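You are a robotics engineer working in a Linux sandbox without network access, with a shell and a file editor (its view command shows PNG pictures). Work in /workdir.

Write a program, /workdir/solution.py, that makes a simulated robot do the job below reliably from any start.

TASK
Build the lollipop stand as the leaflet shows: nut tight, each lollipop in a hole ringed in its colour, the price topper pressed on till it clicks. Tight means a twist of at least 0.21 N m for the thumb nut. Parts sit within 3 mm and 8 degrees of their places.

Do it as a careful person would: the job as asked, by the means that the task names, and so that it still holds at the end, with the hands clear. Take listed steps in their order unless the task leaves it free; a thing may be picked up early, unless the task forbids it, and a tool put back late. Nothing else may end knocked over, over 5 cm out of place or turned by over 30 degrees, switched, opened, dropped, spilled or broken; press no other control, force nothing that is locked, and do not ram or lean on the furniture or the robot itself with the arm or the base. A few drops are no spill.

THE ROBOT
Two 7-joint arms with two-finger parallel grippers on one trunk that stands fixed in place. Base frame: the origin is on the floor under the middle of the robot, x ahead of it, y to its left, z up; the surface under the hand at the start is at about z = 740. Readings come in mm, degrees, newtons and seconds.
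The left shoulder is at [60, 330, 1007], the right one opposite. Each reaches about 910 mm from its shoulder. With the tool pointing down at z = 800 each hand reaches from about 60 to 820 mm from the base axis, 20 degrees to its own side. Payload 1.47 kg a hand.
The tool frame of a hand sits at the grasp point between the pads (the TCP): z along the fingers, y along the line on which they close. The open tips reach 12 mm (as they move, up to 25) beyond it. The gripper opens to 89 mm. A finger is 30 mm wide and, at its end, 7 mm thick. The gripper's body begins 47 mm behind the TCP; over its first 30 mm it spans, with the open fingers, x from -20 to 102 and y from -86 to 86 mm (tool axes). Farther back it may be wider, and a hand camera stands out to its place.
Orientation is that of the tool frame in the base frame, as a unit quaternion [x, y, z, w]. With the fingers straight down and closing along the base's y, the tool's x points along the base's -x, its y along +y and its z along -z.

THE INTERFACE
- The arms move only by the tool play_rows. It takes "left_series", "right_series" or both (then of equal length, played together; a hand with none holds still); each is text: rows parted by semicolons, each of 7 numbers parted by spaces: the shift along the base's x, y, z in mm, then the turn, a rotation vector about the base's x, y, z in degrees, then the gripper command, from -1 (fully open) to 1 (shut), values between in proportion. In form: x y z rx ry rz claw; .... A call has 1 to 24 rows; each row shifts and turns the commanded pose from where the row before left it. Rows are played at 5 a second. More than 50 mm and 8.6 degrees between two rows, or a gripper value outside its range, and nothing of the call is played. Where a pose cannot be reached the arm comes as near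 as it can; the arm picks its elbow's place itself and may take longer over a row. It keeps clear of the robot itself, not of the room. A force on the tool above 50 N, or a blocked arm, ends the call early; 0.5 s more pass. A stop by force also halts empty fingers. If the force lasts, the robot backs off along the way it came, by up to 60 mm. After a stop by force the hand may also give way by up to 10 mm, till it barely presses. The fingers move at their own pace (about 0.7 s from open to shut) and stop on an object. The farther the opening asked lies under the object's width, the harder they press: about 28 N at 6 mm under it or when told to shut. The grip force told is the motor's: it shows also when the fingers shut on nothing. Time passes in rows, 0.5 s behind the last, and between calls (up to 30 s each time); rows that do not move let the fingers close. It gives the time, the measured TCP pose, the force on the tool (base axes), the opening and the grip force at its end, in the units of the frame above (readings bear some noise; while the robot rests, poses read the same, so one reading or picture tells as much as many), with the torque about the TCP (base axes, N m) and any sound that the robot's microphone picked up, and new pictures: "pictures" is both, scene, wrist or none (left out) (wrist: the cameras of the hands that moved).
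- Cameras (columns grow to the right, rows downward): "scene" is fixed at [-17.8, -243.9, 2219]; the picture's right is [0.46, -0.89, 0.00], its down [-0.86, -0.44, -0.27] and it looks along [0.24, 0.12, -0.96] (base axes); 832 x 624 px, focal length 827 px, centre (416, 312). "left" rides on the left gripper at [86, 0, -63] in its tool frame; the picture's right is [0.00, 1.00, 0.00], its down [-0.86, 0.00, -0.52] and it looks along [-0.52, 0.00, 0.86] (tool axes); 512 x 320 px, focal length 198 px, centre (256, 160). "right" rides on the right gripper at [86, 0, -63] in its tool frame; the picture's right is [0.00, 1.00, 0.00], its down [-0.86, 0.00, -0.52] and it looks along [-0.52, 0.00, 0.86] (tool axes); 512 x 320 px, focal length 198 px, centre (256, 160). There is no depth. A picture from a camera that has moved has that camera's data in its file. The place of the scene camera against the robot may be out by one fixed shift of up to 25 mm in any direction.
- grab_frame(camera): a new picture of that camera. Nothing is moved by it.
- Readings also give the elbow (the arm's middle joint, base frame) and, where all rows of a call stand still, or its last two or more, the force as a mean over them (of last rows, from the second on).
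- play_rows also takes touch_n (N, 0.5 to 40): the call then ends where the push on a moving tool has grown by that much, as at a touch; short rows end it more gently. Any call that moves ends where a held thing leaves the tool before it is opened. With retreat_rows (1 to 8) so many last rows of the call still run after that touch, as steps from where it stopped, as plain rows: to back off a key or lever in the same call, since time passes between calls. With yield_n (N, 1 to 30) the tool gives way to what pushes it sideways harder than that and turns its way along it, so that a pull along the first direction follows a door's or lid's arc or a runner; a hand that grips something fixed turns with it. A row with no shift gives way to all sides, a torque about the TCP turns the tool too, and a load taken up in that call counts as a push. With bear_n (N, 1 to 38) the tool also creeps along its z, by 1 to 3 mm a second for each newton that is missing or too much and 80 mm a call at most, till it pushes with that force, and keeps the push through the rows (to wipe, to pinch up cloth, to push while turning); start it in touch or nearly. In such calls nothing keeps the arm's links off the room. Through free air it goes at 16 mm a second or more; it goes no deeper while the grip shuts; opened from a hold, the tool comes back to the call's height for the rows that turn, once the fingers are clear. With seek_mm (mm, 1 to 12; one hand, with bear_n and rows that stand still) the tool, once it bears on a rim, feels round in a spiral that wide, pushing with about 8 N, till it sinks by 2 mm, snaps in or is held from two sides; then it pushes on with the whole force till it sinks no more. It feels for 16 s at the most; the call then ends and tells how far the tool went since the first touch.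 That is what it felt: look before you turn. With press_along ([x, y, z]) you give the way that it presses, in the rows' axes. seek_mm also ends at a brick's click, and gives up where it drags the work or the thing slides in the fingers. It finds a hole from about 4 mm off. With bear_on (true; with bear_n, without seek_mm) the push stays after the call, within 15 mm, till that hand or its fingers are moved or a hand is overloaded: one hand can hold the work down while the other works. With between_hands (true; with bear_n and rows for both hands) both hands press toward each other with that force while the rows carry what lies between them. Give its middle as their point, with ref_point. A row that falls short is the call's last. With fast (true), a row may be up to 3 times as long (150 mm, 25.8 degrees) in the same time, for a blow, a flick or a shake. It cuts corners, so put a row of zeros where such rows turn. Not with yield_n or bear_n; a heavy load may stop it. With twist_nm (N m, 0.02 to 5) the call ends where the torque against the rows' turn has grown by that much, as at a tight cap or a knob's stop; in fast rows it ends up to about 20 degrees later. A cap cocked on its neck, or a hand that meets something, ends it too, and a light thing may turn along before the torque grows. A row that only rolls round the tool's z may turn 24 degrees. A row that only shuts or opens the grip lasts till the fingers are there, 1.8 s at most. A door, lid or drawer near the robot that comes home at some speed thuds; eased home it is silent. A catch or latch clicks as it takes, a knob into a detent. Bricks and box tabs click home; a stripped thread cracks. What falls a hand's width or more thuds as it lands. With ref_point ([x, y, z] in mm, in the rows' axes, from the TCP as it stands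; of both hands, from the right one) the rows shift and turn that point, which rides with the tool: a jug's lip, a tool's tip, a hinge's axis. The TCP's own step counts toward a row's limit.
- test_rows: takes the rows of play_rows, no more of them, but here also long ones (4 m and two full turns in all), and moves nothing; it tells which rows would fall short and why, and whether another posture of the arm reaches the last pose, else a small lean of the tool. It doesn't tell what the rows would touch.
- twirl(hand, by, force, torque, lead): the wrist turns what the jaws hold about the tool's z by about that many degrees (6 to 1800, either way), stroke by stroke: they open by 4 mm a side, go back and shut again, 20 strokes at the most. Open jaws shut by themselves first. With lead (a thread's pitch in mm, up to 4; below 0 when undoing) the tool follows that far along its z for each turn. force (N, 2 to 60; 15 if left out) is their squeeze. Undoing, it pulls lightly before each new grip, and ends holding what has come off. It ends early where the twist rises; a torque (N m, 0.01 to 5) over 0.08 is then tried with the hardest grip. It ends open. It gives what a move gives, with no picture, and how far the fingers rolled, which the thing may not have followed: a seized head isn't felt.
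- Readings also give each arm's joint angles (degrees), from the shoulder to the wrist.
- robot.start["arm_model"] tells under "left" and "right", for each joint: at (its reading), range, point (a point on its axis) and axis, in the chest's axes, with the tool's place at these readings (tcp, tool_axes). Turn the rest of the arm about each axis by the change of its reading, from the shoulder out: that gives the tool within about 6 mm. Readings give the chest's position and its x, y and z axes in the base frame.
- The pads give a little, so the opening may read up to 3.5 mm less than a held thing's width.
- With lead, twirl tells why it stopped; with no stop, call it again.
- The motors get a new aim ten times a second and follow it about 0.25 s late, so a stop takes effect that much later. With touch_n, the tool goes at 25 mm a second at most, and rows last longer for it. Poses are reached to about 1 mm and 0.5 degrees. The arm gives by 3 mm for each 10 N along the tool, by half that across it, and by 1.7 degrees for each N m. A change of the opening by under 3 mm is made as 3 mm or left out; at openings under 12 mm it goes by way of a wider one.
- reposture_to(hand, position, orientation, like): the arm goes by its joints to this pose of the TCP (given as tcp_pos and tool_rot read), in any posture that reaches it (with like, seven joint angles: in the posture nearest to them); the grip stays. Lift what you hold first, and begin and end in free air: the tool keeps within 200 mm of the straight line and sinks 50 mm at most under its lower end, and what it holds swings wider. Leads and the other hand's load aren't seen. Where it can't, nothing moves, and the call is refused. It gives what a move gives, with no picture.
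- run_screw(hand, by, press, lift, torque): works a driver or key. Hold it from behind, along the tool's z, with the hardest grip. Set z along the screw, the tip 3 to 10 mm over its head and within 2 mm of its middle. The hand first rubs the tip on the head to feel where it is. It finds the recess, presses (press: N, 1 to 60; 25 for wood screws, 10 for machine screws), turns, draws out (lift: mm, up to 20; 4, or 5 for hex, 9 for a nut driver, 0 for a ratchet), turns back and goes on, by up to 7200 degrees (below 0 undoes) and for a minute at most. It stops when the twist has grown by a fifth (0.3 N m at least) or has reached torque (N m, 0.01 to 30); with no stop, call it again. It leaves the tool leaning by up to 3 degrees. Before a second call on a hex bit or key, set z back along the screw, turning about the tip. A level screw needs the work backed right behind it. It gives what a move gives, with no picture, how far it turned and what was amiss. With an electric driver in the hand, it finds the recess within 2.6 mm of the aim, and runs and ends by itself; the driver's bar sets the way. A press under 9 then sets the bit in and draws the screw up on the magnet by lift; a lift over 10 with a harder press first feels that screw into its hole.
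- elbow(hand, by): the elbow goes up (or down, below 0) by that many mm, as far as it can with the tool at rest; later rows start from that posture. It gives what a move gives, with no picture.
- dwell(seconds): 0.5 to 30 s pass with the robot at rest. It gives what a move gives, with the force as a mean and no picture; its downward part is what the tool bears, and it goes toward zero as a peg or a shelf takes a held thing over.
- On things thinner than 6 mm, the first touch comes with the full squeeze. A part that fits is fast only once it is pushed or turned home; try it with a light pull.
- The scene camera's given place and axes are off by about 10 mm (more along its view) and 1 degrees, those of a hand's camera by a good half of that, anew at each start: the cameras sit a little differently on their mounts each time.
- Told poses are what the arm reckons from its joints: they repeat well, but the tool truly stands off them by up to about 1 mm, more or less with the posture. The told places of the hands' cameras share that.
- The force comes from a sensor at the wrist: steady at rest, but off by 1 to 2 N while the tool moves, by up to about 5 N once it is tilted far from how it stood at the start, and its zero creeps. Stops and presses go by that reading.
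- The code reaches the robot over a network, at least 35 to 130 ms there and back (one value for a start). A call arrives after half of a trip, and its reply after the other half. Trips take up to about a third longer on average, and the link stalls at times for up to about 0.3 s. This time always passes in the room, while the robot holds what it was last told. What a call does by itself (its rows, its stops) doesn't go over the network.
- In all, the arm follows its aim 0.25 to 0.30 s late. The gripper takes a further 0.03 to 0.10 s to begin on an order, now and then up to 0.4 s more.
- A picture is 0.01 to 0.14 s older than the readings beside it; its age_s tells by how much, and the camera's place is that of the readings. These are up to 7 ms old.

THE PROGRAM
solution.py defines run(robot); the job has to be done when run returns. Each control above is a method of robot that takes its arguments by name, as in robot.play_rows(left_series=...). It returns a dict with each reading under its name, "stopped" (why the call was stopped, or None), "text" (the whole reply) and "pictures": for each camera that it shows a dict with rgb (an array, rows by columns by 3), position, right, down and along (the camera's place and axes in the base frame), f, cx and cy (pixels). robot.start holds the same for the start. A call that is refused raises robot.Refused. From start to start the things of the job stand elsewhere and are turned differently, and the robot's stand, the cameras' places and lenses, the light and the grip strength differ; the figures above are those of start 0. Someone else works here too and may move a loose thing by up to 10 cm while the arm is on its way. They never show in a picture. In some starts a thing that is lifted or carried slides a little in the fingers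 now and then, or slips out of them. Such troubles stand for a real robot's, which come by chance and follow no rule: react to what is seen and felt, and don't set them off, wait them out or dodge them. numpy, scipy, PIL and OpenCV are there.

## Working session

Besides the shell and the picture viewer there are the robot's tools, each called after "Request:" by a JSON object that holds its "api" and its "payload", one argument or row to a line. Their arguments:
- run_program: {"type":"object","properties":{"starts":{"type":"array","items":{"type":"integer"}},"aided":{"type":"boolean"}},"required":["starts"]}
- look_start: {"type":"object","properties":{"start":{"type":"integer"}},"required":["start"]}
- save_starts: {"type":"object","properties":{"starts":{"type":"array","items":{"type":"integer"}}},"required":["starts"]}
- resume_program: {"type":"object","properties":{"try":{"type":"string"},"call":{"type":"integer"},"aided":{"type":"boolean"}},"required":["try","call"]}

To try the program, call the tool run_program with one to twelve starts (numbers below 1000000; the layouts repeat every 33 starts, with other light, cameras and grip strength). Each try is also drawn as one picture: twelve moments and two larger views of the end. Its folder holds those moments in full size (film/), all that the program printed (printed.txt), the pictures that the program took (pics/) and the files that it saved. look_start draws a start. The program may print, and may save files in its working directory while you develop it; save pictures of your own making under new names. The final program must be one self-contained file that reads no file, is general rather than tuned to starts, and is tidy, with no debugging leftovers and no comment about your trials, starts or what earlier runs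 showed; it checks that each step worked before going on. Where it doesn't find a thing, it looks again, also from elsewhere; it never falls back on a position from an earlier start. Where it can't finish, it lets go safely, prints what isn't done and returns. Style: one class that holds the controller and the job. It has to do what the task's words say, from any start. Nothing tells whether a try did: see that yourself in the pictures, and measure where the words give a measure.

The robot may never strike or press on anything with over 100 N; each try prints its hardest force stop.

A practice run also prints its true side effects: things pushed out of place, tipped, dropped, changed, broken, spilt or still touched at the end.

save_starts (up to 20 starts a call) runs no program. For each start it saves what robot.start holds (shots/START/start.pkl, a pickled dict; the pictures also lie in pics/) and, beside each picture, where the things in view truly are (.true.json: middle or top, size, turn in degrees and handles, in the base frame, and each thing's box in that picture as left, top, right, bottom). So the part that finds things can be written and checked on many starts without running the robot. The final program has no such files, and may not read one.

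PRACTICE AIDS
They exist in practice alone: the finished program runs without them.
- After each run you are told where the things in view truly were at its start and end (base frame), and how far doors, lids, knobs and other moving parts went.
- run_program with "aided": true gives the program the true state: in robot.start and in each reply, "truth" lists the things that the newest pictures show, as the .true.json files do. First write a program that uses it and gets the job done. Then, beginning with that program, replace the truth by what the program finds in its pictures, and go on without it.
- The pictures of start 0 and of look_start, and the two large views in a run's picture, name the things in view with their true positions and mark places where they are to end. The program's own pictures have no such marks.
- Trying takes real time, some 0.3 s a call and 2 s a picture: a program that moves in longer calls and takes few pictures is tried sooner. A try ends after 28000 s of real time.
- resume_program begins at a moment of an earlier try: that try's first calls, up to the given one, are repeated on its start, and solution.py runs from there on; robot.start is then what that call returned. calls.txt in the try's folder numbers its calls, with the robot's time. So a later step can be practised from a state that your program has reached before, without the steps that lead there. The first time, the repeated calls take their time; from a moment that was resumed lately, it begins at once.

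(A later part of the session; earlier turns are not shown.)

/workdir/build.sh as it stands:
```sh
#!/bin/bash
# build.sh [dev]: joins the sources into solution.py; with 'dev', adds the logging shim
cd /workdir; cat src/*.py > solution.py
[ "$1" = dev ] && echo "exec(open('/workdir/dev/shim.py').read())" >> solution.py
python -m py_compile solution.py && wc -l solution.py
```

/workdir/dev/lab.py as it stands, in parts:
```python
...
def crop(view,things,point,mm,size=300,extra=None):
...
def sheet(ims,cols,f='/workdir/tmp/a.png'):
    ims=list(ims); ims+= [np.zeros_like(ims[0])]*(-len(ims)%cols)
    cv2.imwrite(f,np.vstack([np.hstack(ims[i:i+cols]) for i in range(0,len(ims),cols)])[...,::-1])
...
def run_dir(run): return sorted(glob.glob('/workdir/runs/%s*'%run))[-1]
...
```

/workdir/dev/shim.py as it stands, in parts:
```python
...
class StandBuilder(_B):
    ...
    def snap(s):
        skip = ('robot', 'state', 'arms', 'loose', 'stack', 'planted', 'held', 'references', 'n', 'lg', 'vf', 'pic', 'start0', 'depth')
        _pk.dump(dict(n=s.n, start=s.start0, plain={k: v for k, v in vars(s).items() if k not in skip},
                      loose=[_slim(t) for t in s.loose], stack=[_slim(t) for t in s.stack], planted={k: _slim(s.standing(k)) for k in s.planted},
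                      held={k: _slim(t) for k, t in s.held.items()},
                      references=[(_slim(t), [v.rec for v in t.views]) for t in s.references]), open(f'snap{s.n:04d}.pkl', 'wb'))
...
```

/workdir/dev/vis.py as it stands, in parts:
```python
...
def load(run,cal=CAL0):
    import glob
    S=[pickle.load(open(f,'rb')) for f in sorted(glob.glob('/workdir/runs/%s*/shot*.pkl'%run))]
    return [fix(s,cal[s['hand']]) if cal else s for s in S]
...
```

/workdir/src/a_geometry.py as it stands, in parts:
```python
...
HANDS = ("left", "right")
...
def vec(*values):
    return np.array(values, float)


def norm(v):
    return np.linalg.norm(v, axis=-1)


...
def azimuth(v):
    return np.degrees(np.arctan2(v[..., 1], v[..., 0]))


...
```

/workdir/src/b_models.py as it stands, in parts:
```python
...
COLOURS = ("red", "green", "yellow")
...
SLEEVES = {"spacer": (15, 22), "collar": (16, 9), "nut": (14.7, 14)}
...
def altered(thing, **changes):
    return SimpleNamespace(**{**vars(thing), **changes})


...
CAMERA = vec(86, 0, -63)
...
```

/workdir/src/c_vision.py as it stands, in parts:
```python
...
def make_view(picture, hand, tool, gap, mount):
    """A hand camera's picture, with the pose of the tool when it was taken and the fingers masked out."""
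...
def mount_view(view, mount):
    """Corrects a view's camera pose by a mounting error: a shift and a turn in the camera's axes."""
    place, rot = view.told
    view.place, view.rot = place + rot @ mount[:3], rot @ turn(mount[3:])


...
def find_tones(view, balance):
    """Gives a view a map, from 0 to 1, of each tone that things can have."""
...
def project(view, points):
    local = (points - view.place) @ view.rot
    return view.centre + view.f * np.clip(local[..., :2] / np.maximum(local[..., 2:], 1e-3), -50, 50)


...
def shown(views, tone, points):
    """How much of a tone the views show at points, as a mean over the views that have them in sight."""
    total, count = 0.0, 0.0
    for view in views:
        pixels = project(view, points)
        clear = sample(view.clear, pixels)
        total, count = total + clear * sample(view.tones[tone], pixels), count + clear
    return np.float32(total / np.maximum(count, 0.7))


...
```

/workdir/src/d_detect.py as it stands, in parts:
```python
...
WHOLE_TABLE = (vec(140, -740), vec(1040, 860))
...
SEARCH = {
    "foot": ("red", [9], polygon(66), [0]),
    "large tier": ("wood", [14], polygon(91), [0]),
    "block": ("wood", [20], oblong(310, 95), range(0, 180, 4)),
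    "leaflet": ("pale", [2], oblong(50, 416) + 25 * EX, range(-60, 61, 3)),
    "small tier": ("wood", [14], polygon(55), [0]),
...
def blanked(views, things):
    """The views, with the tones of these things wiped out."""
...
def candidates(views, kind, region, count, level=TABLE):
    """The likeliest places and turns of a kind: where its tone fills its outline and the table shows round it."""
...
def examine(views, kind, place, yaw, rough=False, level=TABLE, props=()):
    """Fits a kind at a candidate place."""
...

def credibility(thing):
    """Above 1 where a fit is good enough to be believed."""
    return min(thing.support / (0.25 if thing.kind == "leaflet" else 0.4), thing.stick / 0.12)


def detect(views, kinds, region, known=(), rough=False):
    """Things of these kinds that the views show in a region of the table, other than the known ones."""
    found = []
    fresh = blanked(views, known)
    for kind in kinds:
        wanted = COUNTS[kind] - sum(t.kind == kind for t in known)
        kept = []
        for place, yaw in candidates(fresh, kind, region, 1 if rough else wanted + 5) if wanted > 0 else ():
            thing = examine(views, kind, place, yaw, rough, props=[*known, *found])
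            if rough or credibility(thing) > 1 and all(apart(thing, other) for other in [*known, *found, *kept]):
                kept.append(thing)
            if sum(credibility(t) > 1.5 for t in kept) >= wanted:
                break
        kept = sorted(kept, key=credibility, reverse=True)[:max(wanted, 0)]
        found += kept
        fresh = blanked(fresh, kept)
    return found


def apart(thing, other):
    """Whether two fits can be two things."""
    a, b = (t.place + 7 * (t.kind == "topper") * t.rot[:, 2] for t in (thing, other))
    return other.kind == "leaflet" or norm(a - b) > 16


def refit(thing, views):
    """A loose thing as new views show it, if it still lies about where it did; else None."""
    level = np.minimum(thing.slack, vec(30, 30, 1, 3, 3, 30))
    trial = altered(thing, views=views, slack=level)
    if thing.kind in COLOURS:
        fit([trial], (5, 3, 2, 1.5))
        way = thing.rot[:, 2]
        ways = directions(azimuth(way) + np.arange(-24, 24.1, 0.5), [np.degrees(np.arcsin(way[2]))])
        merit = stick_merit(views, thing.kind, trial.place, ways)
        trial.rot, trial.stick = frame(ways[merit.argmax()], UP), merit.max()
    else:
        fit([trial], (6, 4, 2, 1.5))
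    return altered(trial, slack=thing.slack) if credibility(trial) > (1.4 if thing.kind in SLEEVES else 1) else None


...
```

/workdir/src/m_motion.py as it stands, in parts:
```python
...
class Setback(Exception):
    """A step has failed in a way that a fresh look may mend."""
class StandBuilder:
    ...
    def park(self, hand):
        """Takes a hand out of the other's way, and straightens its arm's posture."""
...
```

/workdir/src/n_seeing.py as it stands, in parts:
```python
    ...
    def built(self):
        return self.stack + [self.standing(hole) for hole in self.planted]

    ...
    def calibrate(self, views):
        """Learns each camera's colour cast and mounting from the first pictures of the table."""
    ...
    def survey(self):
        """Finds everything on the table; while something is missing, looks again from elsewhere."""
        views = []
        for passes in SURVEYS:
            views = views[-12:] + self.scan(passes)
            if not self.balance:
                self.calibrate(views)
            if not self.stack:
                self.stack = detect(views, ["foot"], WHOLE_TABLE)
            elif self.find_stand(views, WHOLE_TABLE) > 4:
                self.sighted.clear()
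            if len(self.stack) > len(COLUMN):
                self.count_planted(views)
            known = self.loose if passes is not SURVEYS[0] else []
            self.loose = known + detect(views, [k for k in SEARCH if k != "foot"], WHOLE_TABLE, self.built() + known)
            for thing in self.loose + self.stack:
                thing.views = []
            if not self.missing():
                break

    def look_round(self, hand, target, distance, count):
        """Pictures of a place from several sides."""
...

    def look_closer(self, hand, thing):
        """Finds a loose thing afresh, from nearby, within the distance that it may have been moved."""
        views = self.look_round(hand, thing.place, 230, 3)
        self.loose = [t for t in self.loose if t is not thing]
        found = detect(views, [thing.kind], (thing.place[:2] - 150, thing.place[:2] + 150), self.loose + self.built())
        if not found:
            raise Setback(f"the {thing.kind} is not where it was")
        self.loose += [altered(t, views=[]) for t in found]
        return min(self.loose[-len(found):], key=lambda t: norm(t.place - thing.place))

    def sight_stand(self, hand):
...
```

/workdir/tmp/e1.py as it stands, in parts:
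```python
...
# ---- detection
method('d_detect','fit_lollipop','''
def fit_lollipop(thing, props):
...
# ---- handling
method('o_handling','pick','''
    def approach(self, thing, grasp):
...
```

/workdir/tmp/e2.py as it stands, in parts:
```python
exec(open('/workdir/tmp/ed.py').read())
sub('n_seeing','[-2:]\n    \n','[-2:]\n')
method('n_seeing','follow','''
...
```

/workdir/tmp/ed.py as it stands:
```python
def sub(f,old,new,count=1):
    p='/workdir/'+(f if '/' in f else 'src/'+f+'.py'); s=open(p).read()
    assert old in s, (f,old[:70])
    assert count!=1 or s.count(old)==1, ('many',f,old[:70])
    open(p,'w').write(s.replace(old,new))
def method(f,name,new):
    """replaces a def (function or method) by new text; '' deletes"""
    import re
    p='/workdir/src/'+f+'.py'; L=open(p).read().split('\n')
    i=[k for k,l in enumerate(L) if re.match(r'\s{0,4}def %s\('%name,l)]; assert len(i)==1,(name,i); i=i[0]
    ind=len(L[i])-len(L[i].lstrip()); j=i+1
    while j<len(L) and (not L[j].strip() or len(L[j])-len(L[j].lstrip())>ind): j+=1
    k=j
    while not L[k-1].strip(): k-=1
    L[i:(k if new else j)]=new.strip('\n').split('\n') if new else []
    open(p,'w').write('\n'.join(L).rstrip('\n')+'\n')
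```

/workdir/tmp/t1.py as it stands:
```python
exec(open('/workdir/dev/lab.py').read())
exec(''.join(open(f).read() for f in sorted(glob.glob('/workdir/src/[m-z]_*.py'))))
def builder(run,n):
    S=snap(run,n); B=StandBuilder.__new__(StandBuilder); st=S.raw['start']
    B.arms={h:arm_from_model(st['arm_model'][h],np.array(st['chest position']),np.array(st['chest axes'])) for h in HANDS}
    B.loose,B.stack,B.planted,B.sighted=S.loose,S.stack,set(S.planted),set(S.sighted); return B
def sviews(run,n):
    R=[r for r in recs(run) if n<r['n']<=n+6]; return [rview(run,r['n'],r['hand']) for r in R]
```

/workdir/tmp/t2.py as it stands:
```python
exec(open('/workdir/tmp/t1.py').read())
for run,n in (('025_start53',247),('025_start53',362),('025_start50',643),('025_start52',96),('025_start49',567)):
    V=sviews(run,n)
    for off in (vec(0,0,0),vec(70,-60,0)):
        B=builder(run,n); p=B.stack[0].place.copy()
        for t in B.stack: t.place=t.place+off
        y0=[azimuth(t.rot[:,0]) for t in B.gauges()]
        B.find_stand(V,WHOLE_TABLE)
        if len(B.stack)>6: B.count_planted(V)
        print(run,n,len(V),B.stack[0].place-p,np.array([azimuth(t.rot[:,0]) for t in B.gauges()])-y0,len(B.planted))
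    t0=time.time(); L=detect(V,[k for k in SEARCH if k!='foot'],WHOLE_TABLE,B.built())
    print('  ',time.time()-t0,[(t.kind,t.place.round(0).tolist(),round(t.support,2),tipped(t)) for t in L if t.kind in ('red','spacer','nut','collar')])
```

View /workdir/runs/026_start52/film.png

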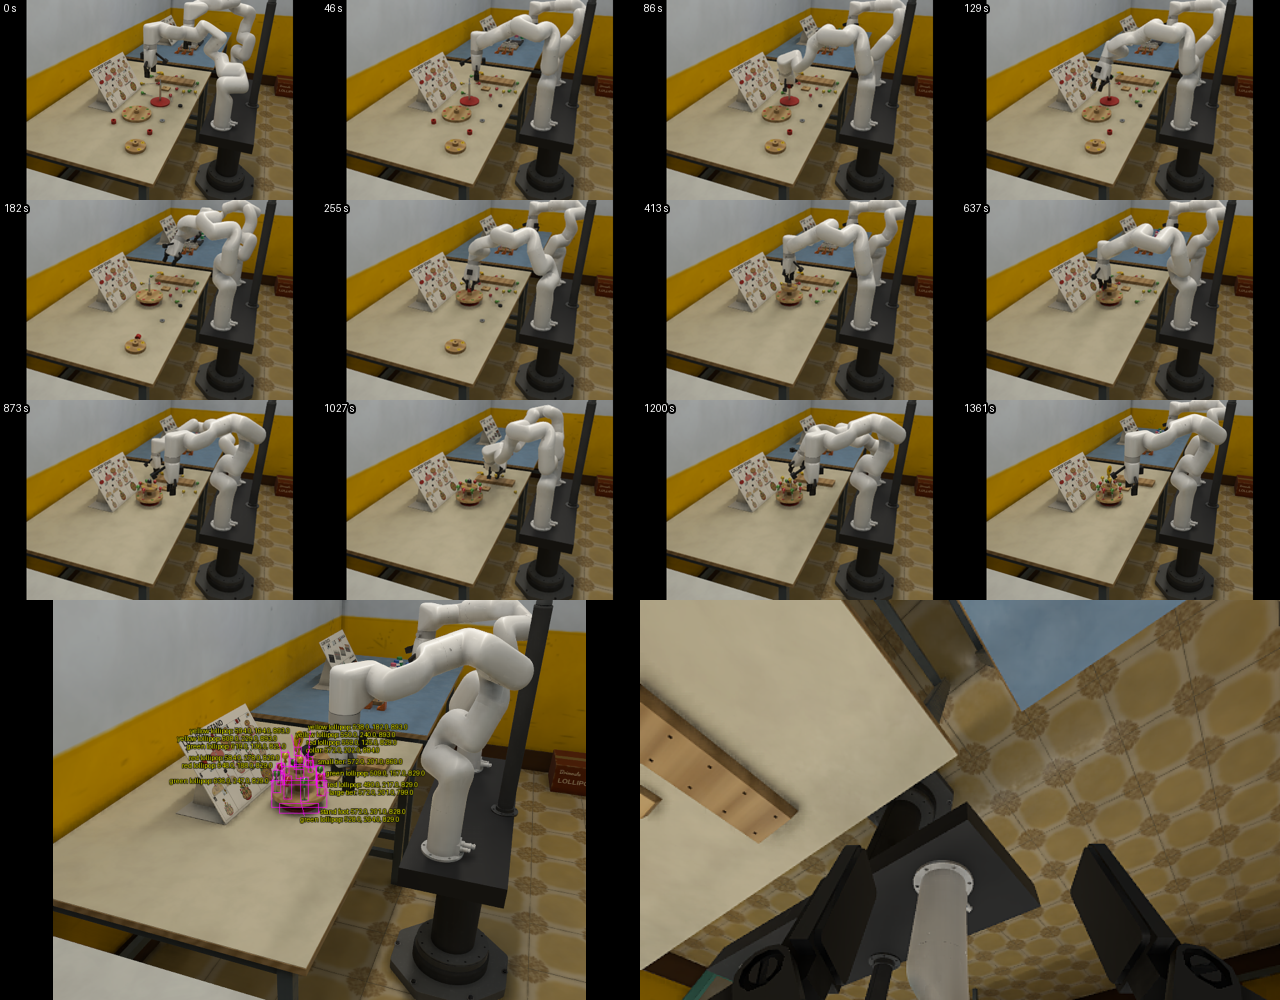

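```bash
cd /workdir; ./build.sh; tail -3 solution.py
```

```text
2106 solution.py

def run(robot):
    StandBuilder(robot).build()
```

Request:
{"api": "run_program", "payload": {
  "starts": [55,56]
}}

```text
start 55: the program crashed; ended at 1219 s after 614 calls; force stops 0; side effects: none; picture: runs/027_start55/film.png
truly, at the start (base frame, mm): stand foot middle [504.0, 84.0, 828.0], turned 144.0 degrees; large tier middle [550.0, 312.0, 761.0], turned 173.0 degrees; small tier middle [334.0, 404.0, 759.0], turned -11.0 degrees; spacer middle [378.0, 570.0, 751.0], turned 24.0 degrees; spacer middle [462.0, 499.0, 751.0], turned 170.0 degrees; collar middle [354.0, 187.0, 744.0], turned -26.0 degrees; red lollipop middle [509.0, -44.0, 748.0], turned 65.0 degrees; red lollipop middle [348.0, -261.0, 748.0], turned 123.0 degrees; red lollipop middle [431.0, -267.0, 748.0], turned 101.0 degrees; red lollipop middle [248.0, -416.0, 748.0], turned 175.0 degrees; green lollipop middle [345.0, -182.0, 748.0], turned -165.0 degrees; green lollipop middle [446.0, -42.0, 748.0], turned -36.0 degrees; green lollipop middle [613.0, -138.0, 748.0], turned -59.0 degrees; green lollipop middle [657.0, -409.0, 748.0], turned -39.0 degrees; yellow lollipop middle [431.0, -434.0, 748.0], turned -115.0 degrees; yellow lollipop middle [265.0, -218.0, 748.0], turned -160.0 degrees
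truly, at the end (base frame, mm): stand foot middle [504.0, 85.0, 828.0], turned 144.0 degrees; large tier middle [505.0, 85.0, 799.0], turned 144.0 degrees; small tier middle [505.0, 85.0, 861.0], turned -36.0 degrees; collar middle [504.0, 84.0, 884.0], turned -26.0 degrees; red lollipop middle [461.0, 21.0, 829.0], turned -79.0 degrees; red lollipop middle [443.0, 130.0, 829.0], turned -128.0 degrees; red lollipop middle [569.0, 37.0, 829.0], turned 44.0 degrees; red lollipop middle [549.0, 148.0, 829.0], turned 126.0 degrees; green lollipop middle [493.0, 161.0, 829.0], turned -180.0 degrees; green lollipop middle [587.0, 96.0, 829.0], turned 88.0 degrees; green lollipop middle [429.0, 73.0, 829.0], turned -101.0 degrees; green lollipop middle [519.0, 7.0, 829.0], turned 3.0 degrees; yellow lollipop middle [467.0, -407.0, 748.0], turned -89.0 degrees; yellow lollipop middle [508.0, 45.0, 893.0], turned 104.0 degrees; yellow lollipop middle [460.0, 79.0, 893.0], turned 45.0 degrees; yellow lollipop middle [495.0, 129.0, 893.0], turned 56.0 degrees
Setback: the yellow has slipped out of the left hand.
Setback: the yellow has slipped out of the right hand.
Traceback (most recent call last):
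  File "solution.py", line 2106, in run
    StandBuilder(robot).build()
    ~~~~~~~~~~~~~~~~~~~~~~~~~^^
  File "solution.py", line 2098, in build
    self.work()
    ~~~~~~~~~^^
  File "solution.py", line 2073, in work
    self.persist(lambda: not self.holes(colour), self.plant, colour)
    ~~~~~~~~~~~~^^^^^^^^^^^^^^^^^^^^^^^^^^^^^^^^^^^^^^^^^^^^^^^^^^^^
  File "solution.py", line 2048, in persist
    step(*arguments)
    ~~~~^^^^^^^^^^^^
  File "solution.py", line 1885, in plant
    hand, hole, pose = self.fetch(colour, lambda: {hole: self.standing(hole).place for hole in self.holes(colour)})
                       ~~~~~~~~~~^^^^^^^^^^^^^^^^^^^^^^^^^^^^^^^^^^^^^^^^^^^^^^^^^^^^^^^^^^^^^^^^^^^^^^^^^^^^^^^^^^
  File "solution.py", line 1877, in fetch
    elif self.pick(thing, grasp):
         ~~~~~~~~~^^^^^^^^^^^^^^
  File "solution.py", line 1553, in pick
    hand, seen = grasp.hand, self.approach(thing, grasp)
                             ~~~~~~~~~~~~~^^^^^^^^^^^^^^
  File "solution.py", line 1541, in approach
    seen = self.look_closer(hand, thing)
  File "solution.py", line 1491, in look_closer
    found = detect(views, [thing.kind], (thing.place[:2] - 150, thing.place[:2] + 150), self.loose + self.built())
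  File "solution.py", line 719, in detect
    for place, yaw in candidates(fresh, kind, region, 1 if rough else wanted + 5) if wanted > 0 else ():
                      ~~~~~~~~~~^^^^^^^^^^^^^^^^^^^^^^^^^^^^^^^^^^^^^^^^^^^^^^^^^
  File "solution.py", line 604, in candidates
    score = (cv2.filter2D(own, -1, inside / np.float32(inside.sum()))
             ~~~~~~~~~~~~^^^^^^^^^^^^^^^^^^^^^^^^^^^^^^^^^^^^^^^^^^^^
cv2.error: OpenCV(4.12.0) :-1: error: (-5:Bad argument) in function 'filter2D'
> Overload resolution failed:
>  - src is not a numpy array, neither a scalar
>  - Expected Ptr<cv::UMat> for argument 'src'

start 56: the program ran to its end; ended at 1163 s after 637 calls; force stops 0; side effects: none; picture: runs/027_start56/film.png
truly, at the start (base frame, mm): stand foot middle [437.0, 184.0, 828.0], turned -9.0 degrees; large tier middle [577.0, 389.0, 761.0], turned -91.0 degrees; small tier middle [432.0, 626.0, 759.0], turned 108.0 degrees; spacer middle [356.0, 417.0, 751.0], turned -173.0 degrees; spacer middle [702.0, 294.0, 751.0], turned 88.0 degrees; collar middle [651.0, 536.0, 744.0], turned -159.0 degrees; red lollipop middle [309.0, -276.0, 748.0], turned 45.0 degrees; red lollipop middle [393.0, 50.0, 748.0], turned 68.0 degrees; red lollipop middle [652.0, 24.0, 748.0], turned -149.0 degrees; red lollipop middle [594.0, -154.0, 748.0], turned -108.0 degrees; green lollipop middle [433.0, -338.0, 748.0], turned 29.0 degrees; green lollipop middle [421.0, -7.0, 748.0], turned -49.0 degrees; green lollipop middle [732.0, -110.0, 748.0], turned -124.0 degrees; green lollipop middle [465.0, 38.0, 748.0], turned 62.0 degrees; yellow lollipop middle [594.0, 0.0, 748.0], turned -130.0 degrees; yellow lollipop middle [592.0, -331.0, 748.0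], turned 142.0 degrees
truly, at the end (base frame, mm): stand foot middle [437.0, 184.0, 828.0], turned -9.0 degrees; large tier middle [437.0, 184.0, 799.0], turned -96.0 degrees; small tier middle [437.0, 184.0, 861.0], turned 81.0 degrees; collar middle [438.0, 184.0, 884.0], turned -159.0 degrees; red lollipop middle [514.0, 176.0, 829.0], turned 72.0 degrees; red lollipop middle [360.0, 192.0, 829.0], turned -122.0 degrees; red lollipop middle [444.0, 261.0, 829.0], turned 165.0 degrees; red lollipop middle [427.0, 106.0, 829.0], turned -4.0 degrees; green lollipop middle [486.0, 118.0, 829.0], turned 50.0 degrees; green lollipop middle [388.0, 244.0, 829.0], turned -150.0 degrees; green lollipop middle [499.0, 232.0, 829.0], turned 136.0 degrees; green lollipop middle [375.0, 138.0, 829.0], turned -64.0 degrees; yellow lollipop middle [401.0, 162.0, 893.0], turned 44.0 degrees; yellow lollipop middle [460.0, 147.0, 893.0], turned 151.0 degrees; yellow lollipop middle [472.0, 206.0, 893.0], turned 155.0 degrees; yellow lollipop middle [412.0, 214.0, 893.0], turned 150.0 degrees
Setback: the fingers did not close on the spacer.
The stand is built.
```

```bash
cd /workdir; tail -32 runs/027_start55/calls.txt | cut -c1-200; ls runs/027_start55/pics | tail -8 | tr '\n' ' '
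```

```text
583 1165.5 s play_rows
584 1166.8 s play_rows
585 1167.7 s play_rows
586 1168.7 s play_rows
587 1171.4 s play_rows
588 1172.5 s play_rows
589 1173.9 s play_rows
590 1174.5 s test_rows
591 1177.7 s play_rows
592 1178.8 s play_rows
593 1179.6 s play_rows
594 1181.7 s play_rows
595 1182.9 s play_rows
596 1183.9 s play_rows
597 1185.1 s play_rows
598 1185.5 s test_rows
599 1186.9 s play_rows
600 1188.8 s play_rows
601 1189.8 s play_rows
602 1190.7 s play_rows
603 1190.8 s test_rows
604 1193.0 s play_rows
605 1196.2 s play_rows
606 1198.2 s play_rows
607 1200.2 s play_rows
608 1204.3 s play_rows
609 1206.2 s play_rows
610 1208.1 s play_rows
611 1212.4 s test_rows
612 1216.4 s play_rows
613 1216.5 s test_rows
614 1219.3 s play_rows
659_right.json 659_right.png 660_left.json 660_left.png 660_right.json 660_right.png 664_right.json 664_right.png 
```

```bash
cd /workdir; cat runs/027_start55/pics/664_right.json; python - <<'E'
import cv2,numpy as np,glob
fs=sorted(glob.glob('/workdir/runs/027_start55/pics/*_right.png'))[-9:]
print(fs)
ims=[cv2.imread(f) for f in fs]
cv2.imwrite('/workdir/tmp/a.png',np.vstack([np.hstack(ims[i:i+3]) for i in (0,3,6)]))
E
```

```text
{"position": [853.3, -667.9, 947.8], "right": [-0.0549, -0.9985, 0.001], "down": [-0.995, 0.0547, -0.0847], "along": [0.0844, -0.0056, -0.9964], "f": 197.5, "cx": 256.0, "cy": 160.0, "age_s": 0.107}['/workdir/runs/027_start55/pics/638_right.png', '/workdir/runs/027_start55/pics/640_right.png', '/workdir/runs/027_start55/pics/654_right.png', '/workdir/runs/027_start55/pics/656_right.png', '/workdir/runs/027_start55/pics/657_right.png', '/workdir/runs/027_start55/pics/658_right.png', '/workdir/runs/027_start55/pics/659_right.png', '/workdir/runs/027_start55/pics/660_right.png', '/workdir/runs/027_start55/pics/664_right.png']
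```

View /workdir/tmp/a.png

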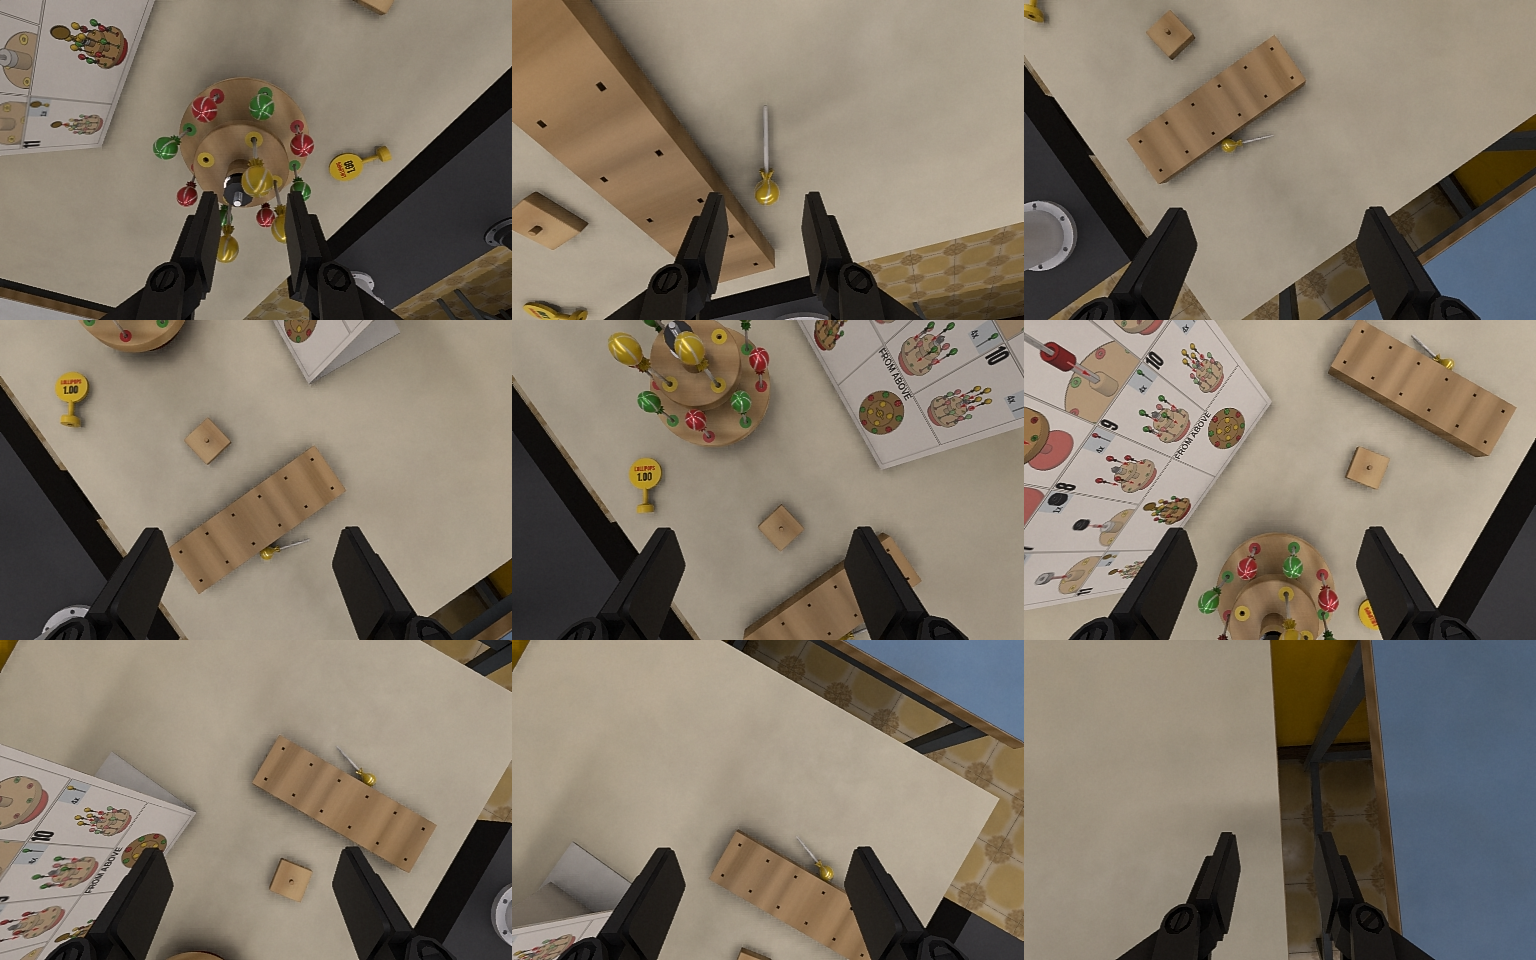

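```bash
cd /workdir; cat >> tmp/t1.py <<'E'
import json
def plain_view(f):
    p=json.load(open(f.replace('.png','.json'))); p['rgb']=cv2.imread(f)[...,::-1]; hand=f[:-4].split('_')[-1]
    C=np.array([p['right'],p['down'],p['along']]).T; L=np.array([[0,1,0],[-.857,0,-.515],[-.515,0,.857]]).T
    R=Rotation.from_matrix(C@L.T).as_matrix()
    return make_view(p,hand,(np.array(p['position'])-R@CAMERA,R),88.8,np.zeros(6))
def plain_builder(run):
    B=StandBuilder.__new__(StandBuilder); B.balance={}; B.mounts={h:np.zeros(6) for h in HANDS}
    V=[plain_view(f) for f in sorted(glob.glob(run_dir(run)+'/pics/0*_[lr]*.png'))[2:14]]; B.calibrate(V); return B
def plain_views(B,run,ns):
    V=[plain_view(f) for n in ns for f in sorted(glob.glob(run_dir(run)+'/pics/%03d_[lr]*.png'%n))]
    for v in V: mount_view(v,B.mounts[v.hand]); find_tones(v,B.balance[v.hand])
    return V
E
cat > tmp/t3.py <<'E'
exec(open('/workdir/tmp/t1.py').read())
run='027_start55'; B=plain_builder(run); V=plain_views(B,run,range(654,661)); print(len(V))
K=detect(V,['block','leaflet','peg block','topper'],WHOLE_TABLE); print([(t.kind,t.place) for t in K])
ims=[]
for place,yaw in candidates(blanked(V,K),'yellow',WHOLE_TABLE,9):
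    t=examine(V,'yellow',place,yaw,props=K); print(place,t.place,azimuth(t.rot[:,2]).round(),round(t.support,2),round(t.stick,2),t.sighted,len(t.views))
    if norm(t.place[:2]-vec(435,-407))<30 or t.place[1]<-600 and credibility(t)>1:
        r=[crop(v,[t],t.place+20*t.rot[:,2],70,250) for v in t.views][:6]; ims+=r+[r[0]*0]*(6-len(r))
sheet(ims,6)
E
python tmp/t3.py
```

```text
12
[('block', array([ 454.68, -335.26,  740.01])), ('leaflet', array([694.64,  17.69, 740.  ])), ('peg block', array([ 462.23, -171.9 ,  740.  ])), ('topper', array([282.96, -10.13, 752.51]))]
[ 435.  -395.   752.5] [ 435.28 -394.55  752.5 ] -22.0 0.59 0.46 180 6
[ 890.  -670.   752.5] [ 890.71 -671.37  752.5 ] 177.0 0.5 0.18 24 1
[805.  770.  752.5] [805.51 772.71 752.5 ] 44.0 0.36 0.14 36 1
[ 862.5 -657.5  775. ] [ 890.92 -672.93  752.5 ] 169.0 0.39 0.18 23 1
[937.5 762.5 764. ] [949.11 773.17 752.5 ] -18.0 0.42 0.18 36 1
[790. 755. 775.] [805.47 772.7  752.5 ] 44.0 0.36 0.14 36 1
[955.  772.5 752.5] [949.31 773.07 752.5 ] -18.0 0.44 0.18 36 1
[920.  752.5 775. ] [944.4  773.15 752.5 ] 56.0 0.36 0.18 36 1
[975.  762.5 764. ] [979.15 772.99 752.5 ] 105.0 0.21 0.33 28 1
```

View /workdir/tmp/a.png

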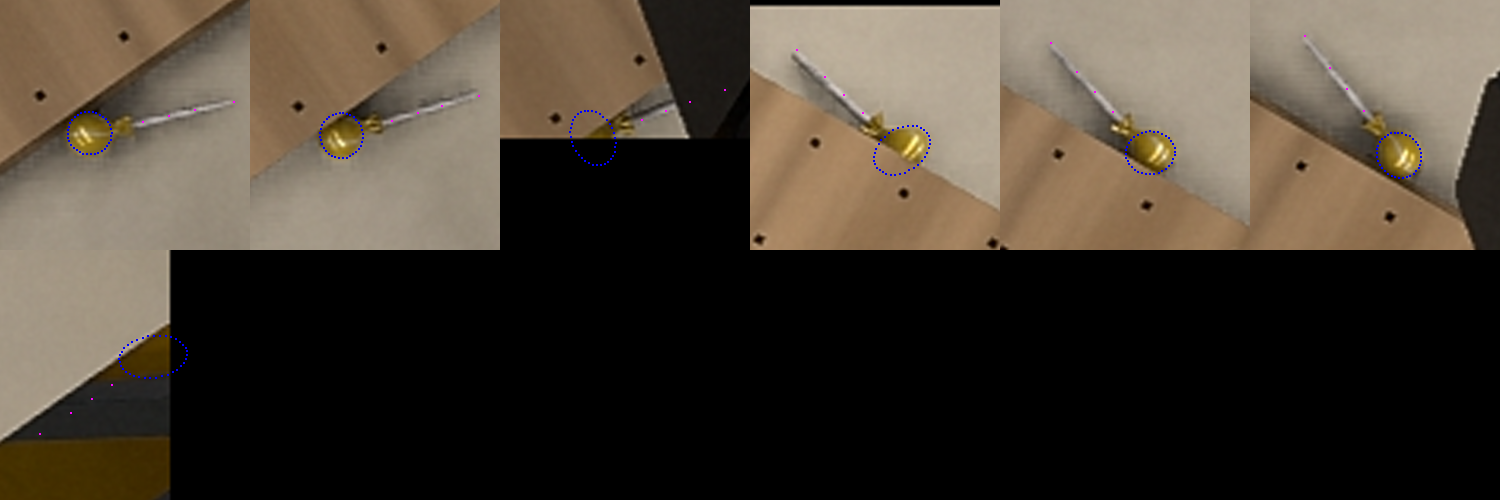

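```bash
cd /workdir; grep -H -E "^      (red|green|yellow)" runs/02[2-6]*/log.txt | sed -E 's#runs/##; s#/log.txt: *# #; s/ cpu.*//' > tmp/lol.txt; wc -l tmp/lol.txt; awk '{s=$(NF-1); t=$NF; sub("s","",s); sub("st","",t); if (t<0.3 || s<0.58) print}' tmp/lol.txt | head -50; echo; grep -h -E "=> pick \['(red|green|yellow)" runs/02[2-6]*/log.txt | grep -o " s0\.[0-9]*" | sort | uniq -c | head -12 | tr '\n' ' '
```

```text
681 tmp/lol.txt
022_start38 red[ 253.1 -207.9  752.5] az166 el-18 s0.79 st0.29
022_start44 green[367.4  80.2 752.5] az7 el-7 s0.60 st0.29
022_start44 green[367.2  80.  752.5] az7 el-7 s0.57 st0.31
022_start44 green[367.4  80.3 752.5] az8 el-7 s0.60 st0.29
022_start44 green[367.5  80.3 752.5] az7 el-7 s0.57 st0.30
022_start44 green[367.3  80.1 752.5] az8 el-7 s0.57 st0.28
023_start45 yellow[ 346.5 -104.7  752.5] az156 el-6 s0.68 st0.24
023_start47 red[302.3 -24.3 752.5] az-133 el-6 s0.78 st0.27
024_start33 red[ 707.7 -286.4  752.5] az-41 el-7 s0.75 st0.29
024_start33 green[ 332.8 -443.6  752.5] az114 el-7 s0.60 st0.25
024_start33 yellow[ 394.  -422.2  752.5] az-20 el-7 s0.65 st0.29
024_start33 yellow[ 399.7 -281.3  752.5] az0 el-7 s0.56 st0.37
024_start37 red[ 344.3 -361.9  752.5] az-149 el-7 s0.81 st0.25
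025_start40 green[ 319.5 -450.2  752.5] az-106 el-7 s0.74 st0.24
025_start40 yellow[ 276.  -357.7  752.5] az77 el-7 s0.64 st0.17
025_start40 green[ 320.  -451.4  752.5] az-108 el-7 s0.64 st0.26
025_start40 yellow[925.9 755.2 775. ] az-22 el-7 s0.42 st0.15
025_start40 green[ 320.5 -451.1  752.5] az-108 el-7 s0.70 st0.28
025_start40 yellow[930.6 757.2 773.5] az65 el-18 s0.42 st0.18
025_start40 green[348.8 -93.9 752.5] az109 el-7 s0.75 st0.29
025_start40 green[ 320.  -451.6  752.5] az-108 el-7 s0.65 st0.28
025_start40 yellow[946.1 770.3 752.5] az61 el-13 s0.42 st0.21
025_start40 green[348.5 -94.1 752.5] az109 el-7 s0.75 st0.29
025_start40 green[ 319.6 -451.   752.5] az-107 el-7 s0.64 st0.27
025_start40 yellow[944.6 769.3 752.5] az64 el-9 s0.42 st0.23
025_start40 green[348.6 -94.2 752.5] az108 el-6 s0.77 st0.29
025_start40 green[ 320.  -451.4  752.5] az-108 el-7 s0.71 st0.27
025_start40 yellow[ 887.5 -671.3  752.5] az165 el36 s0.41 st0.17
025_start40 green[ 320.4 -451.1  752.5] az-108 el-7 s0.77 st0.27
025_start40 yellow[ 276.7 -358.2  752.5] az77 el-7 s0.57 st0.17
025_start40 green[ 320.6 -451.2  752.5] az-109 el-7 s0.65 st0.26
025_start40 yellow[ 277.5 -357.9  752.5] az78 el-7 s0.54 st0.15
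025_start40 green[348.4 -94.  752.5] az109 el-7 s0.77 st0.29
025_start40 green[ 319.8 -451.7  752.5] az-108 el-7 s0.63 st0.26
025_start40 yellow[947.2 769.9 752.5] az-167 el15 s0.42 st0.19
025_start47 red[302.2 -24.3 752.5] az-133 el-6 s0.75 st0.27
025_start50 yellow[ 940.8 -692.8  752.5] az9 el-18 s0.47 st0.21
025_start51 red[ 443.  -113.4  752.5] az156 el-7 s0.56 st0.44
025_start51 red[ 441.9 -113.2  752.5] az155 el-7 s0.55 st0.48
025_start51 yellow[276.6 -68.5 752.5] az-66 el-7 s0.57 st0.41
025_start51 yellow[275.5 -68.  752.5] az-66 el-7 s0.56 st0.41
025_start51 yellow[276.4 -68.6 752.5] az-67 el-7 s0.57 st0.38
025_start51 yellow[276.1 -68.1 752.5] az-66 el-7 s0.55 st0.38
025_start53 red[ 316.5 -486.1  752.5] az-102 el-7 s0.77 st0.29
025_start53 red[ 316.3 -486.1  752.5] az-103 el-7 s0.73 st0.29
025_start53 yellow[ 300.1 -118.4  752.5] az-108 el-7 s0.59 st0.28
025_start53 red[ 258.3 -457.5  765.5] az-84 el-7 s0.61 st0.19
025_start53 yellow[ 300.5 -118.9  752.5] az-108 el-7 s0.60 st0.22
025_start53 yellow[ 299.9 -119.2  752.5] az-107 el-7 s0.63 st0.23
025_start53 green[ 332.8 -188.6  752.5] az-113 el-7 s0.56 st0.31

      1  s0.42       1  s0.45       2  s0.47       1  s0.50       2  s0.53       1  s0.54       5  s0.56       6  s0.58       1  s0.59       1  s0.60       6  s0.61       6  s0.64 
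```

```bash
cd /workdir; cat > tmp/t4.py <<'E'
exec(open('/workdir/tmp/t1.py').read())
run='025_start40'; V=sviews(run,0); S=snap(run,6); print(len(V))
K=[t for t in S.loose if t.kind not in COLOURS]
t=examine(V,'yellow',vec(276,-357.7,752.5),0,props=K); print(t.place,azimuth(t.rot[:,2]),t.support,t.stick)
ims=[crop(v,[t],t.place+30*t.rot[:,2],80,300) for v in t.views]
sheet(ims,5)
E
python tmp/t4.py
```

```text
10
[ 278.28 -357.33  752.5 ] 47.00000000000001 0.4097222222222222 0.07720535919070244
```

View /workdir/tmp/a.png

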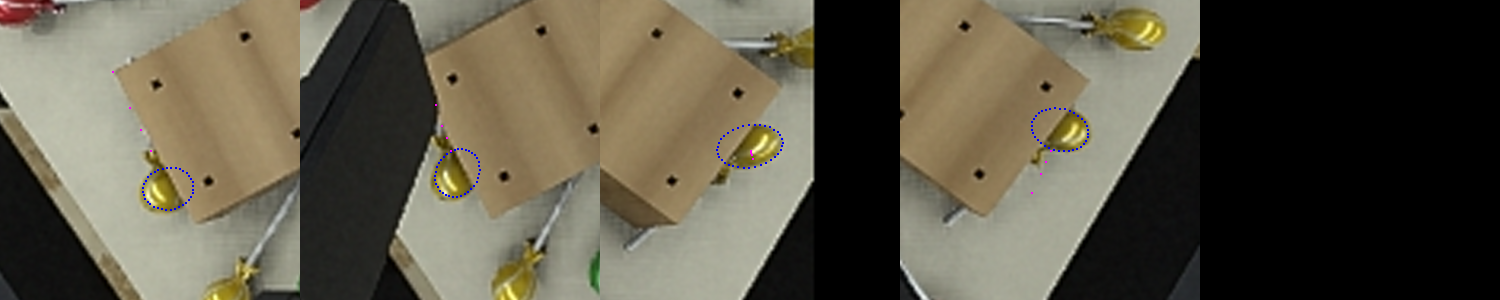

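```bash
cd /workdir; cat > tmp/e3.py <<'E'
exec(open('/workdir/tmp/ed.py').read())
sub('c_vision','''    total, count = 0.0, 0.0
    for view in views:
        pixels = project(view, points)''','''    total, count = np.zeros(points.shape[:-1], np.float32), 0.0
    for view in views:
        pixels = project(view, points)''')
method('d_detect','credibility','''
def credibility(thing):
    """Above 1 where a fit is good enough to be believed; a lollipop whose stick does not show stays near that."""
    return min(thing.support / (0.25 if thing.kind == "leaflet" else 0.4), 1.01 + 2 * max(thing.stick, 0))


def vague(thing):
    return thing.stick < 0.2
''')
sub('d_detect','''            if rough or credibility(thing) > 1 and all(apart(thing, other) for other in [*known, *found, *kept]):''',
'''            if rough or credibility(thing) > 1 and len(thing.views) > 1 and all(apart(thing, t) for t in [*known, *found, *kept]):''')
sub('d_detect','''    return altered(trial, slack=thing.slack) if credibility(trial) > (1.4 if thing.kind in SLEEVES else 1) else None''',
'''    believed = credibility(trial) > (1.4 if thing.kind in SLEEVES else 1) and trial.stick > 0.12
    return altered(trial, slack=thing.slack) if believed else None''')
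method('n_seeing','look_closer','''
    def look_closer(self, hand, thing):
        """Finds a loose thing afresh from nearby, within the distance that it may have been moved; else gives None."""
        views = self.look_round(hand, thing.place, 230, 3)
        self.loose = [t for t in self.loose if t is not thing]
        found = detect(views, [thing.kind], (thing.place[:2] - 150, thing.place[:2] + 150), self.loose + self.built())
        found = [altered(t, views=[]) for t in found if t.stick > 0.12]
        self.loose += found
        return min(found, key=lambda t: norm(t.place - thing.place), default=None)
''')
sub('n_seeing','''            self.loose = known + detect(views, [k for k in SEARCH if k != "foot"], WHOLE_TABLE, self.built() + known)
            for thing in self.loose + self.stack:
                thing.views = []
''','''            found = detect(views, [k for k in SEARCH if k != "foot"], WHOLE_TABLE, self.built() + known)
            self.loose = known + found
            for thing in self.loose + self.stack:
                thing.views = []
            for thing in filter(vague, found):
                hand = "left" if thing.place[1] > 0 else "right"
                self.look_closer(hand, thing)
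                self.park(hand)
''')
sub('o_handling','''            seen = self.look_closer(hand, thing)
''','''            seen = self.look_closer(hand, thing)
            if seen is None:
                raise Setback(f"the {thing.kind} is not where it was")
''')
E
python tmp/e3.py; grep -n "credibility" src/*.py | cut -c1-170; python tmp/t2.py; ./build.sh dev
```

```text
src/d_detect.py:161:def credibility(thing):
src/d_detect.py:179:            if rough or credibility(thing) > 1 and len(thing.views) > 1 and all(apart(thing, t) for t in [*known, *found, *kept]):
src/d_detect.py:181:            if sum(credibility(t) > 1.5 for t in kept) >= wanted:
src/d_detect.py:183:        kept = sorted(kept, key=credibility, reverse=True)[:max(wanted, 0)]
src/d_detect.py:207:    believed = credibility(trial) > (1.4 if thing.kind in SLEEVES else 1) and trial.stick > 0.12
src/n_seeing.py:30:            if credibility(seen) > 0.5:
src/n_seeing.py:43:        if credibility(seen) < 0.5:
src/n_seeing.py:140:                if credibility(marks[-1]) < 0.8:
025_start53 247 12 [0.22 0.27 0.  ] [-5.79 -0.2 ] 2
025_start53 247 12 [0.23 0.3  0.  ] [-5.79 -0.21] 2
   5.453776597976685 [('red', [245.0, -465.0, 753.0], np.float64(0.67), False), ('red', [697.0, -472.0, 752.0], np.float64(0.61), False)]
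025_start53 362 12 [-0.11  0.14  0.  ] [-5.82 -0.1 ] 3
025_start53 362 12 [-0.11  0.13  0.  ] [-5.82 -0.09] 3
   5.993169784545898 [('red', [245.0, -465.0, 752.0], np.float64(0.67), False)]
025_start50 643 12 [0.3  0.07 0.  ] [-1.61  0.09] 12
025_start50 643 12 [0.3  0.07 0.  ] [-1.61  0.09] 12
   1.3346540927886963 []
025_start52 96 12 [-0.02 -0.16  0.  ] [0.   0.26] 0
025_start52 96 12 [-0.02 -0.16  0.  ] [0.   0.26] 0
   7.0160722732543945 [('spacer', [466.0, 645.0, 755.0], np.float64(0.77), np.True_), ('nut', [353.0, 195.0, 740.0], np.float64(0.72), np.False_), ('collar', [405.0, 411.0, 740.0], np.float64(0.95), np.False_), ('red', [461.0, 74.0, 752.0], np.float64(0.73), False), ('red', [606.0, -92.0, 752.0], np.float64(0.74), False), ('red', [450.0, -44.0, 752.0], np.float64(0.71), False), ('red', [519.0, -272.0, 752.0], np.float64(0.68), False)]
025_start49 567 12 [ 0.29 -0.25  0.  ] [-0.17  0.07] 12
025_start49 567 12 [ 0.29 -0.26  0.  ] [-0.17  0.06] 12
   2.5363824367523193 []
2118 solution.py
```

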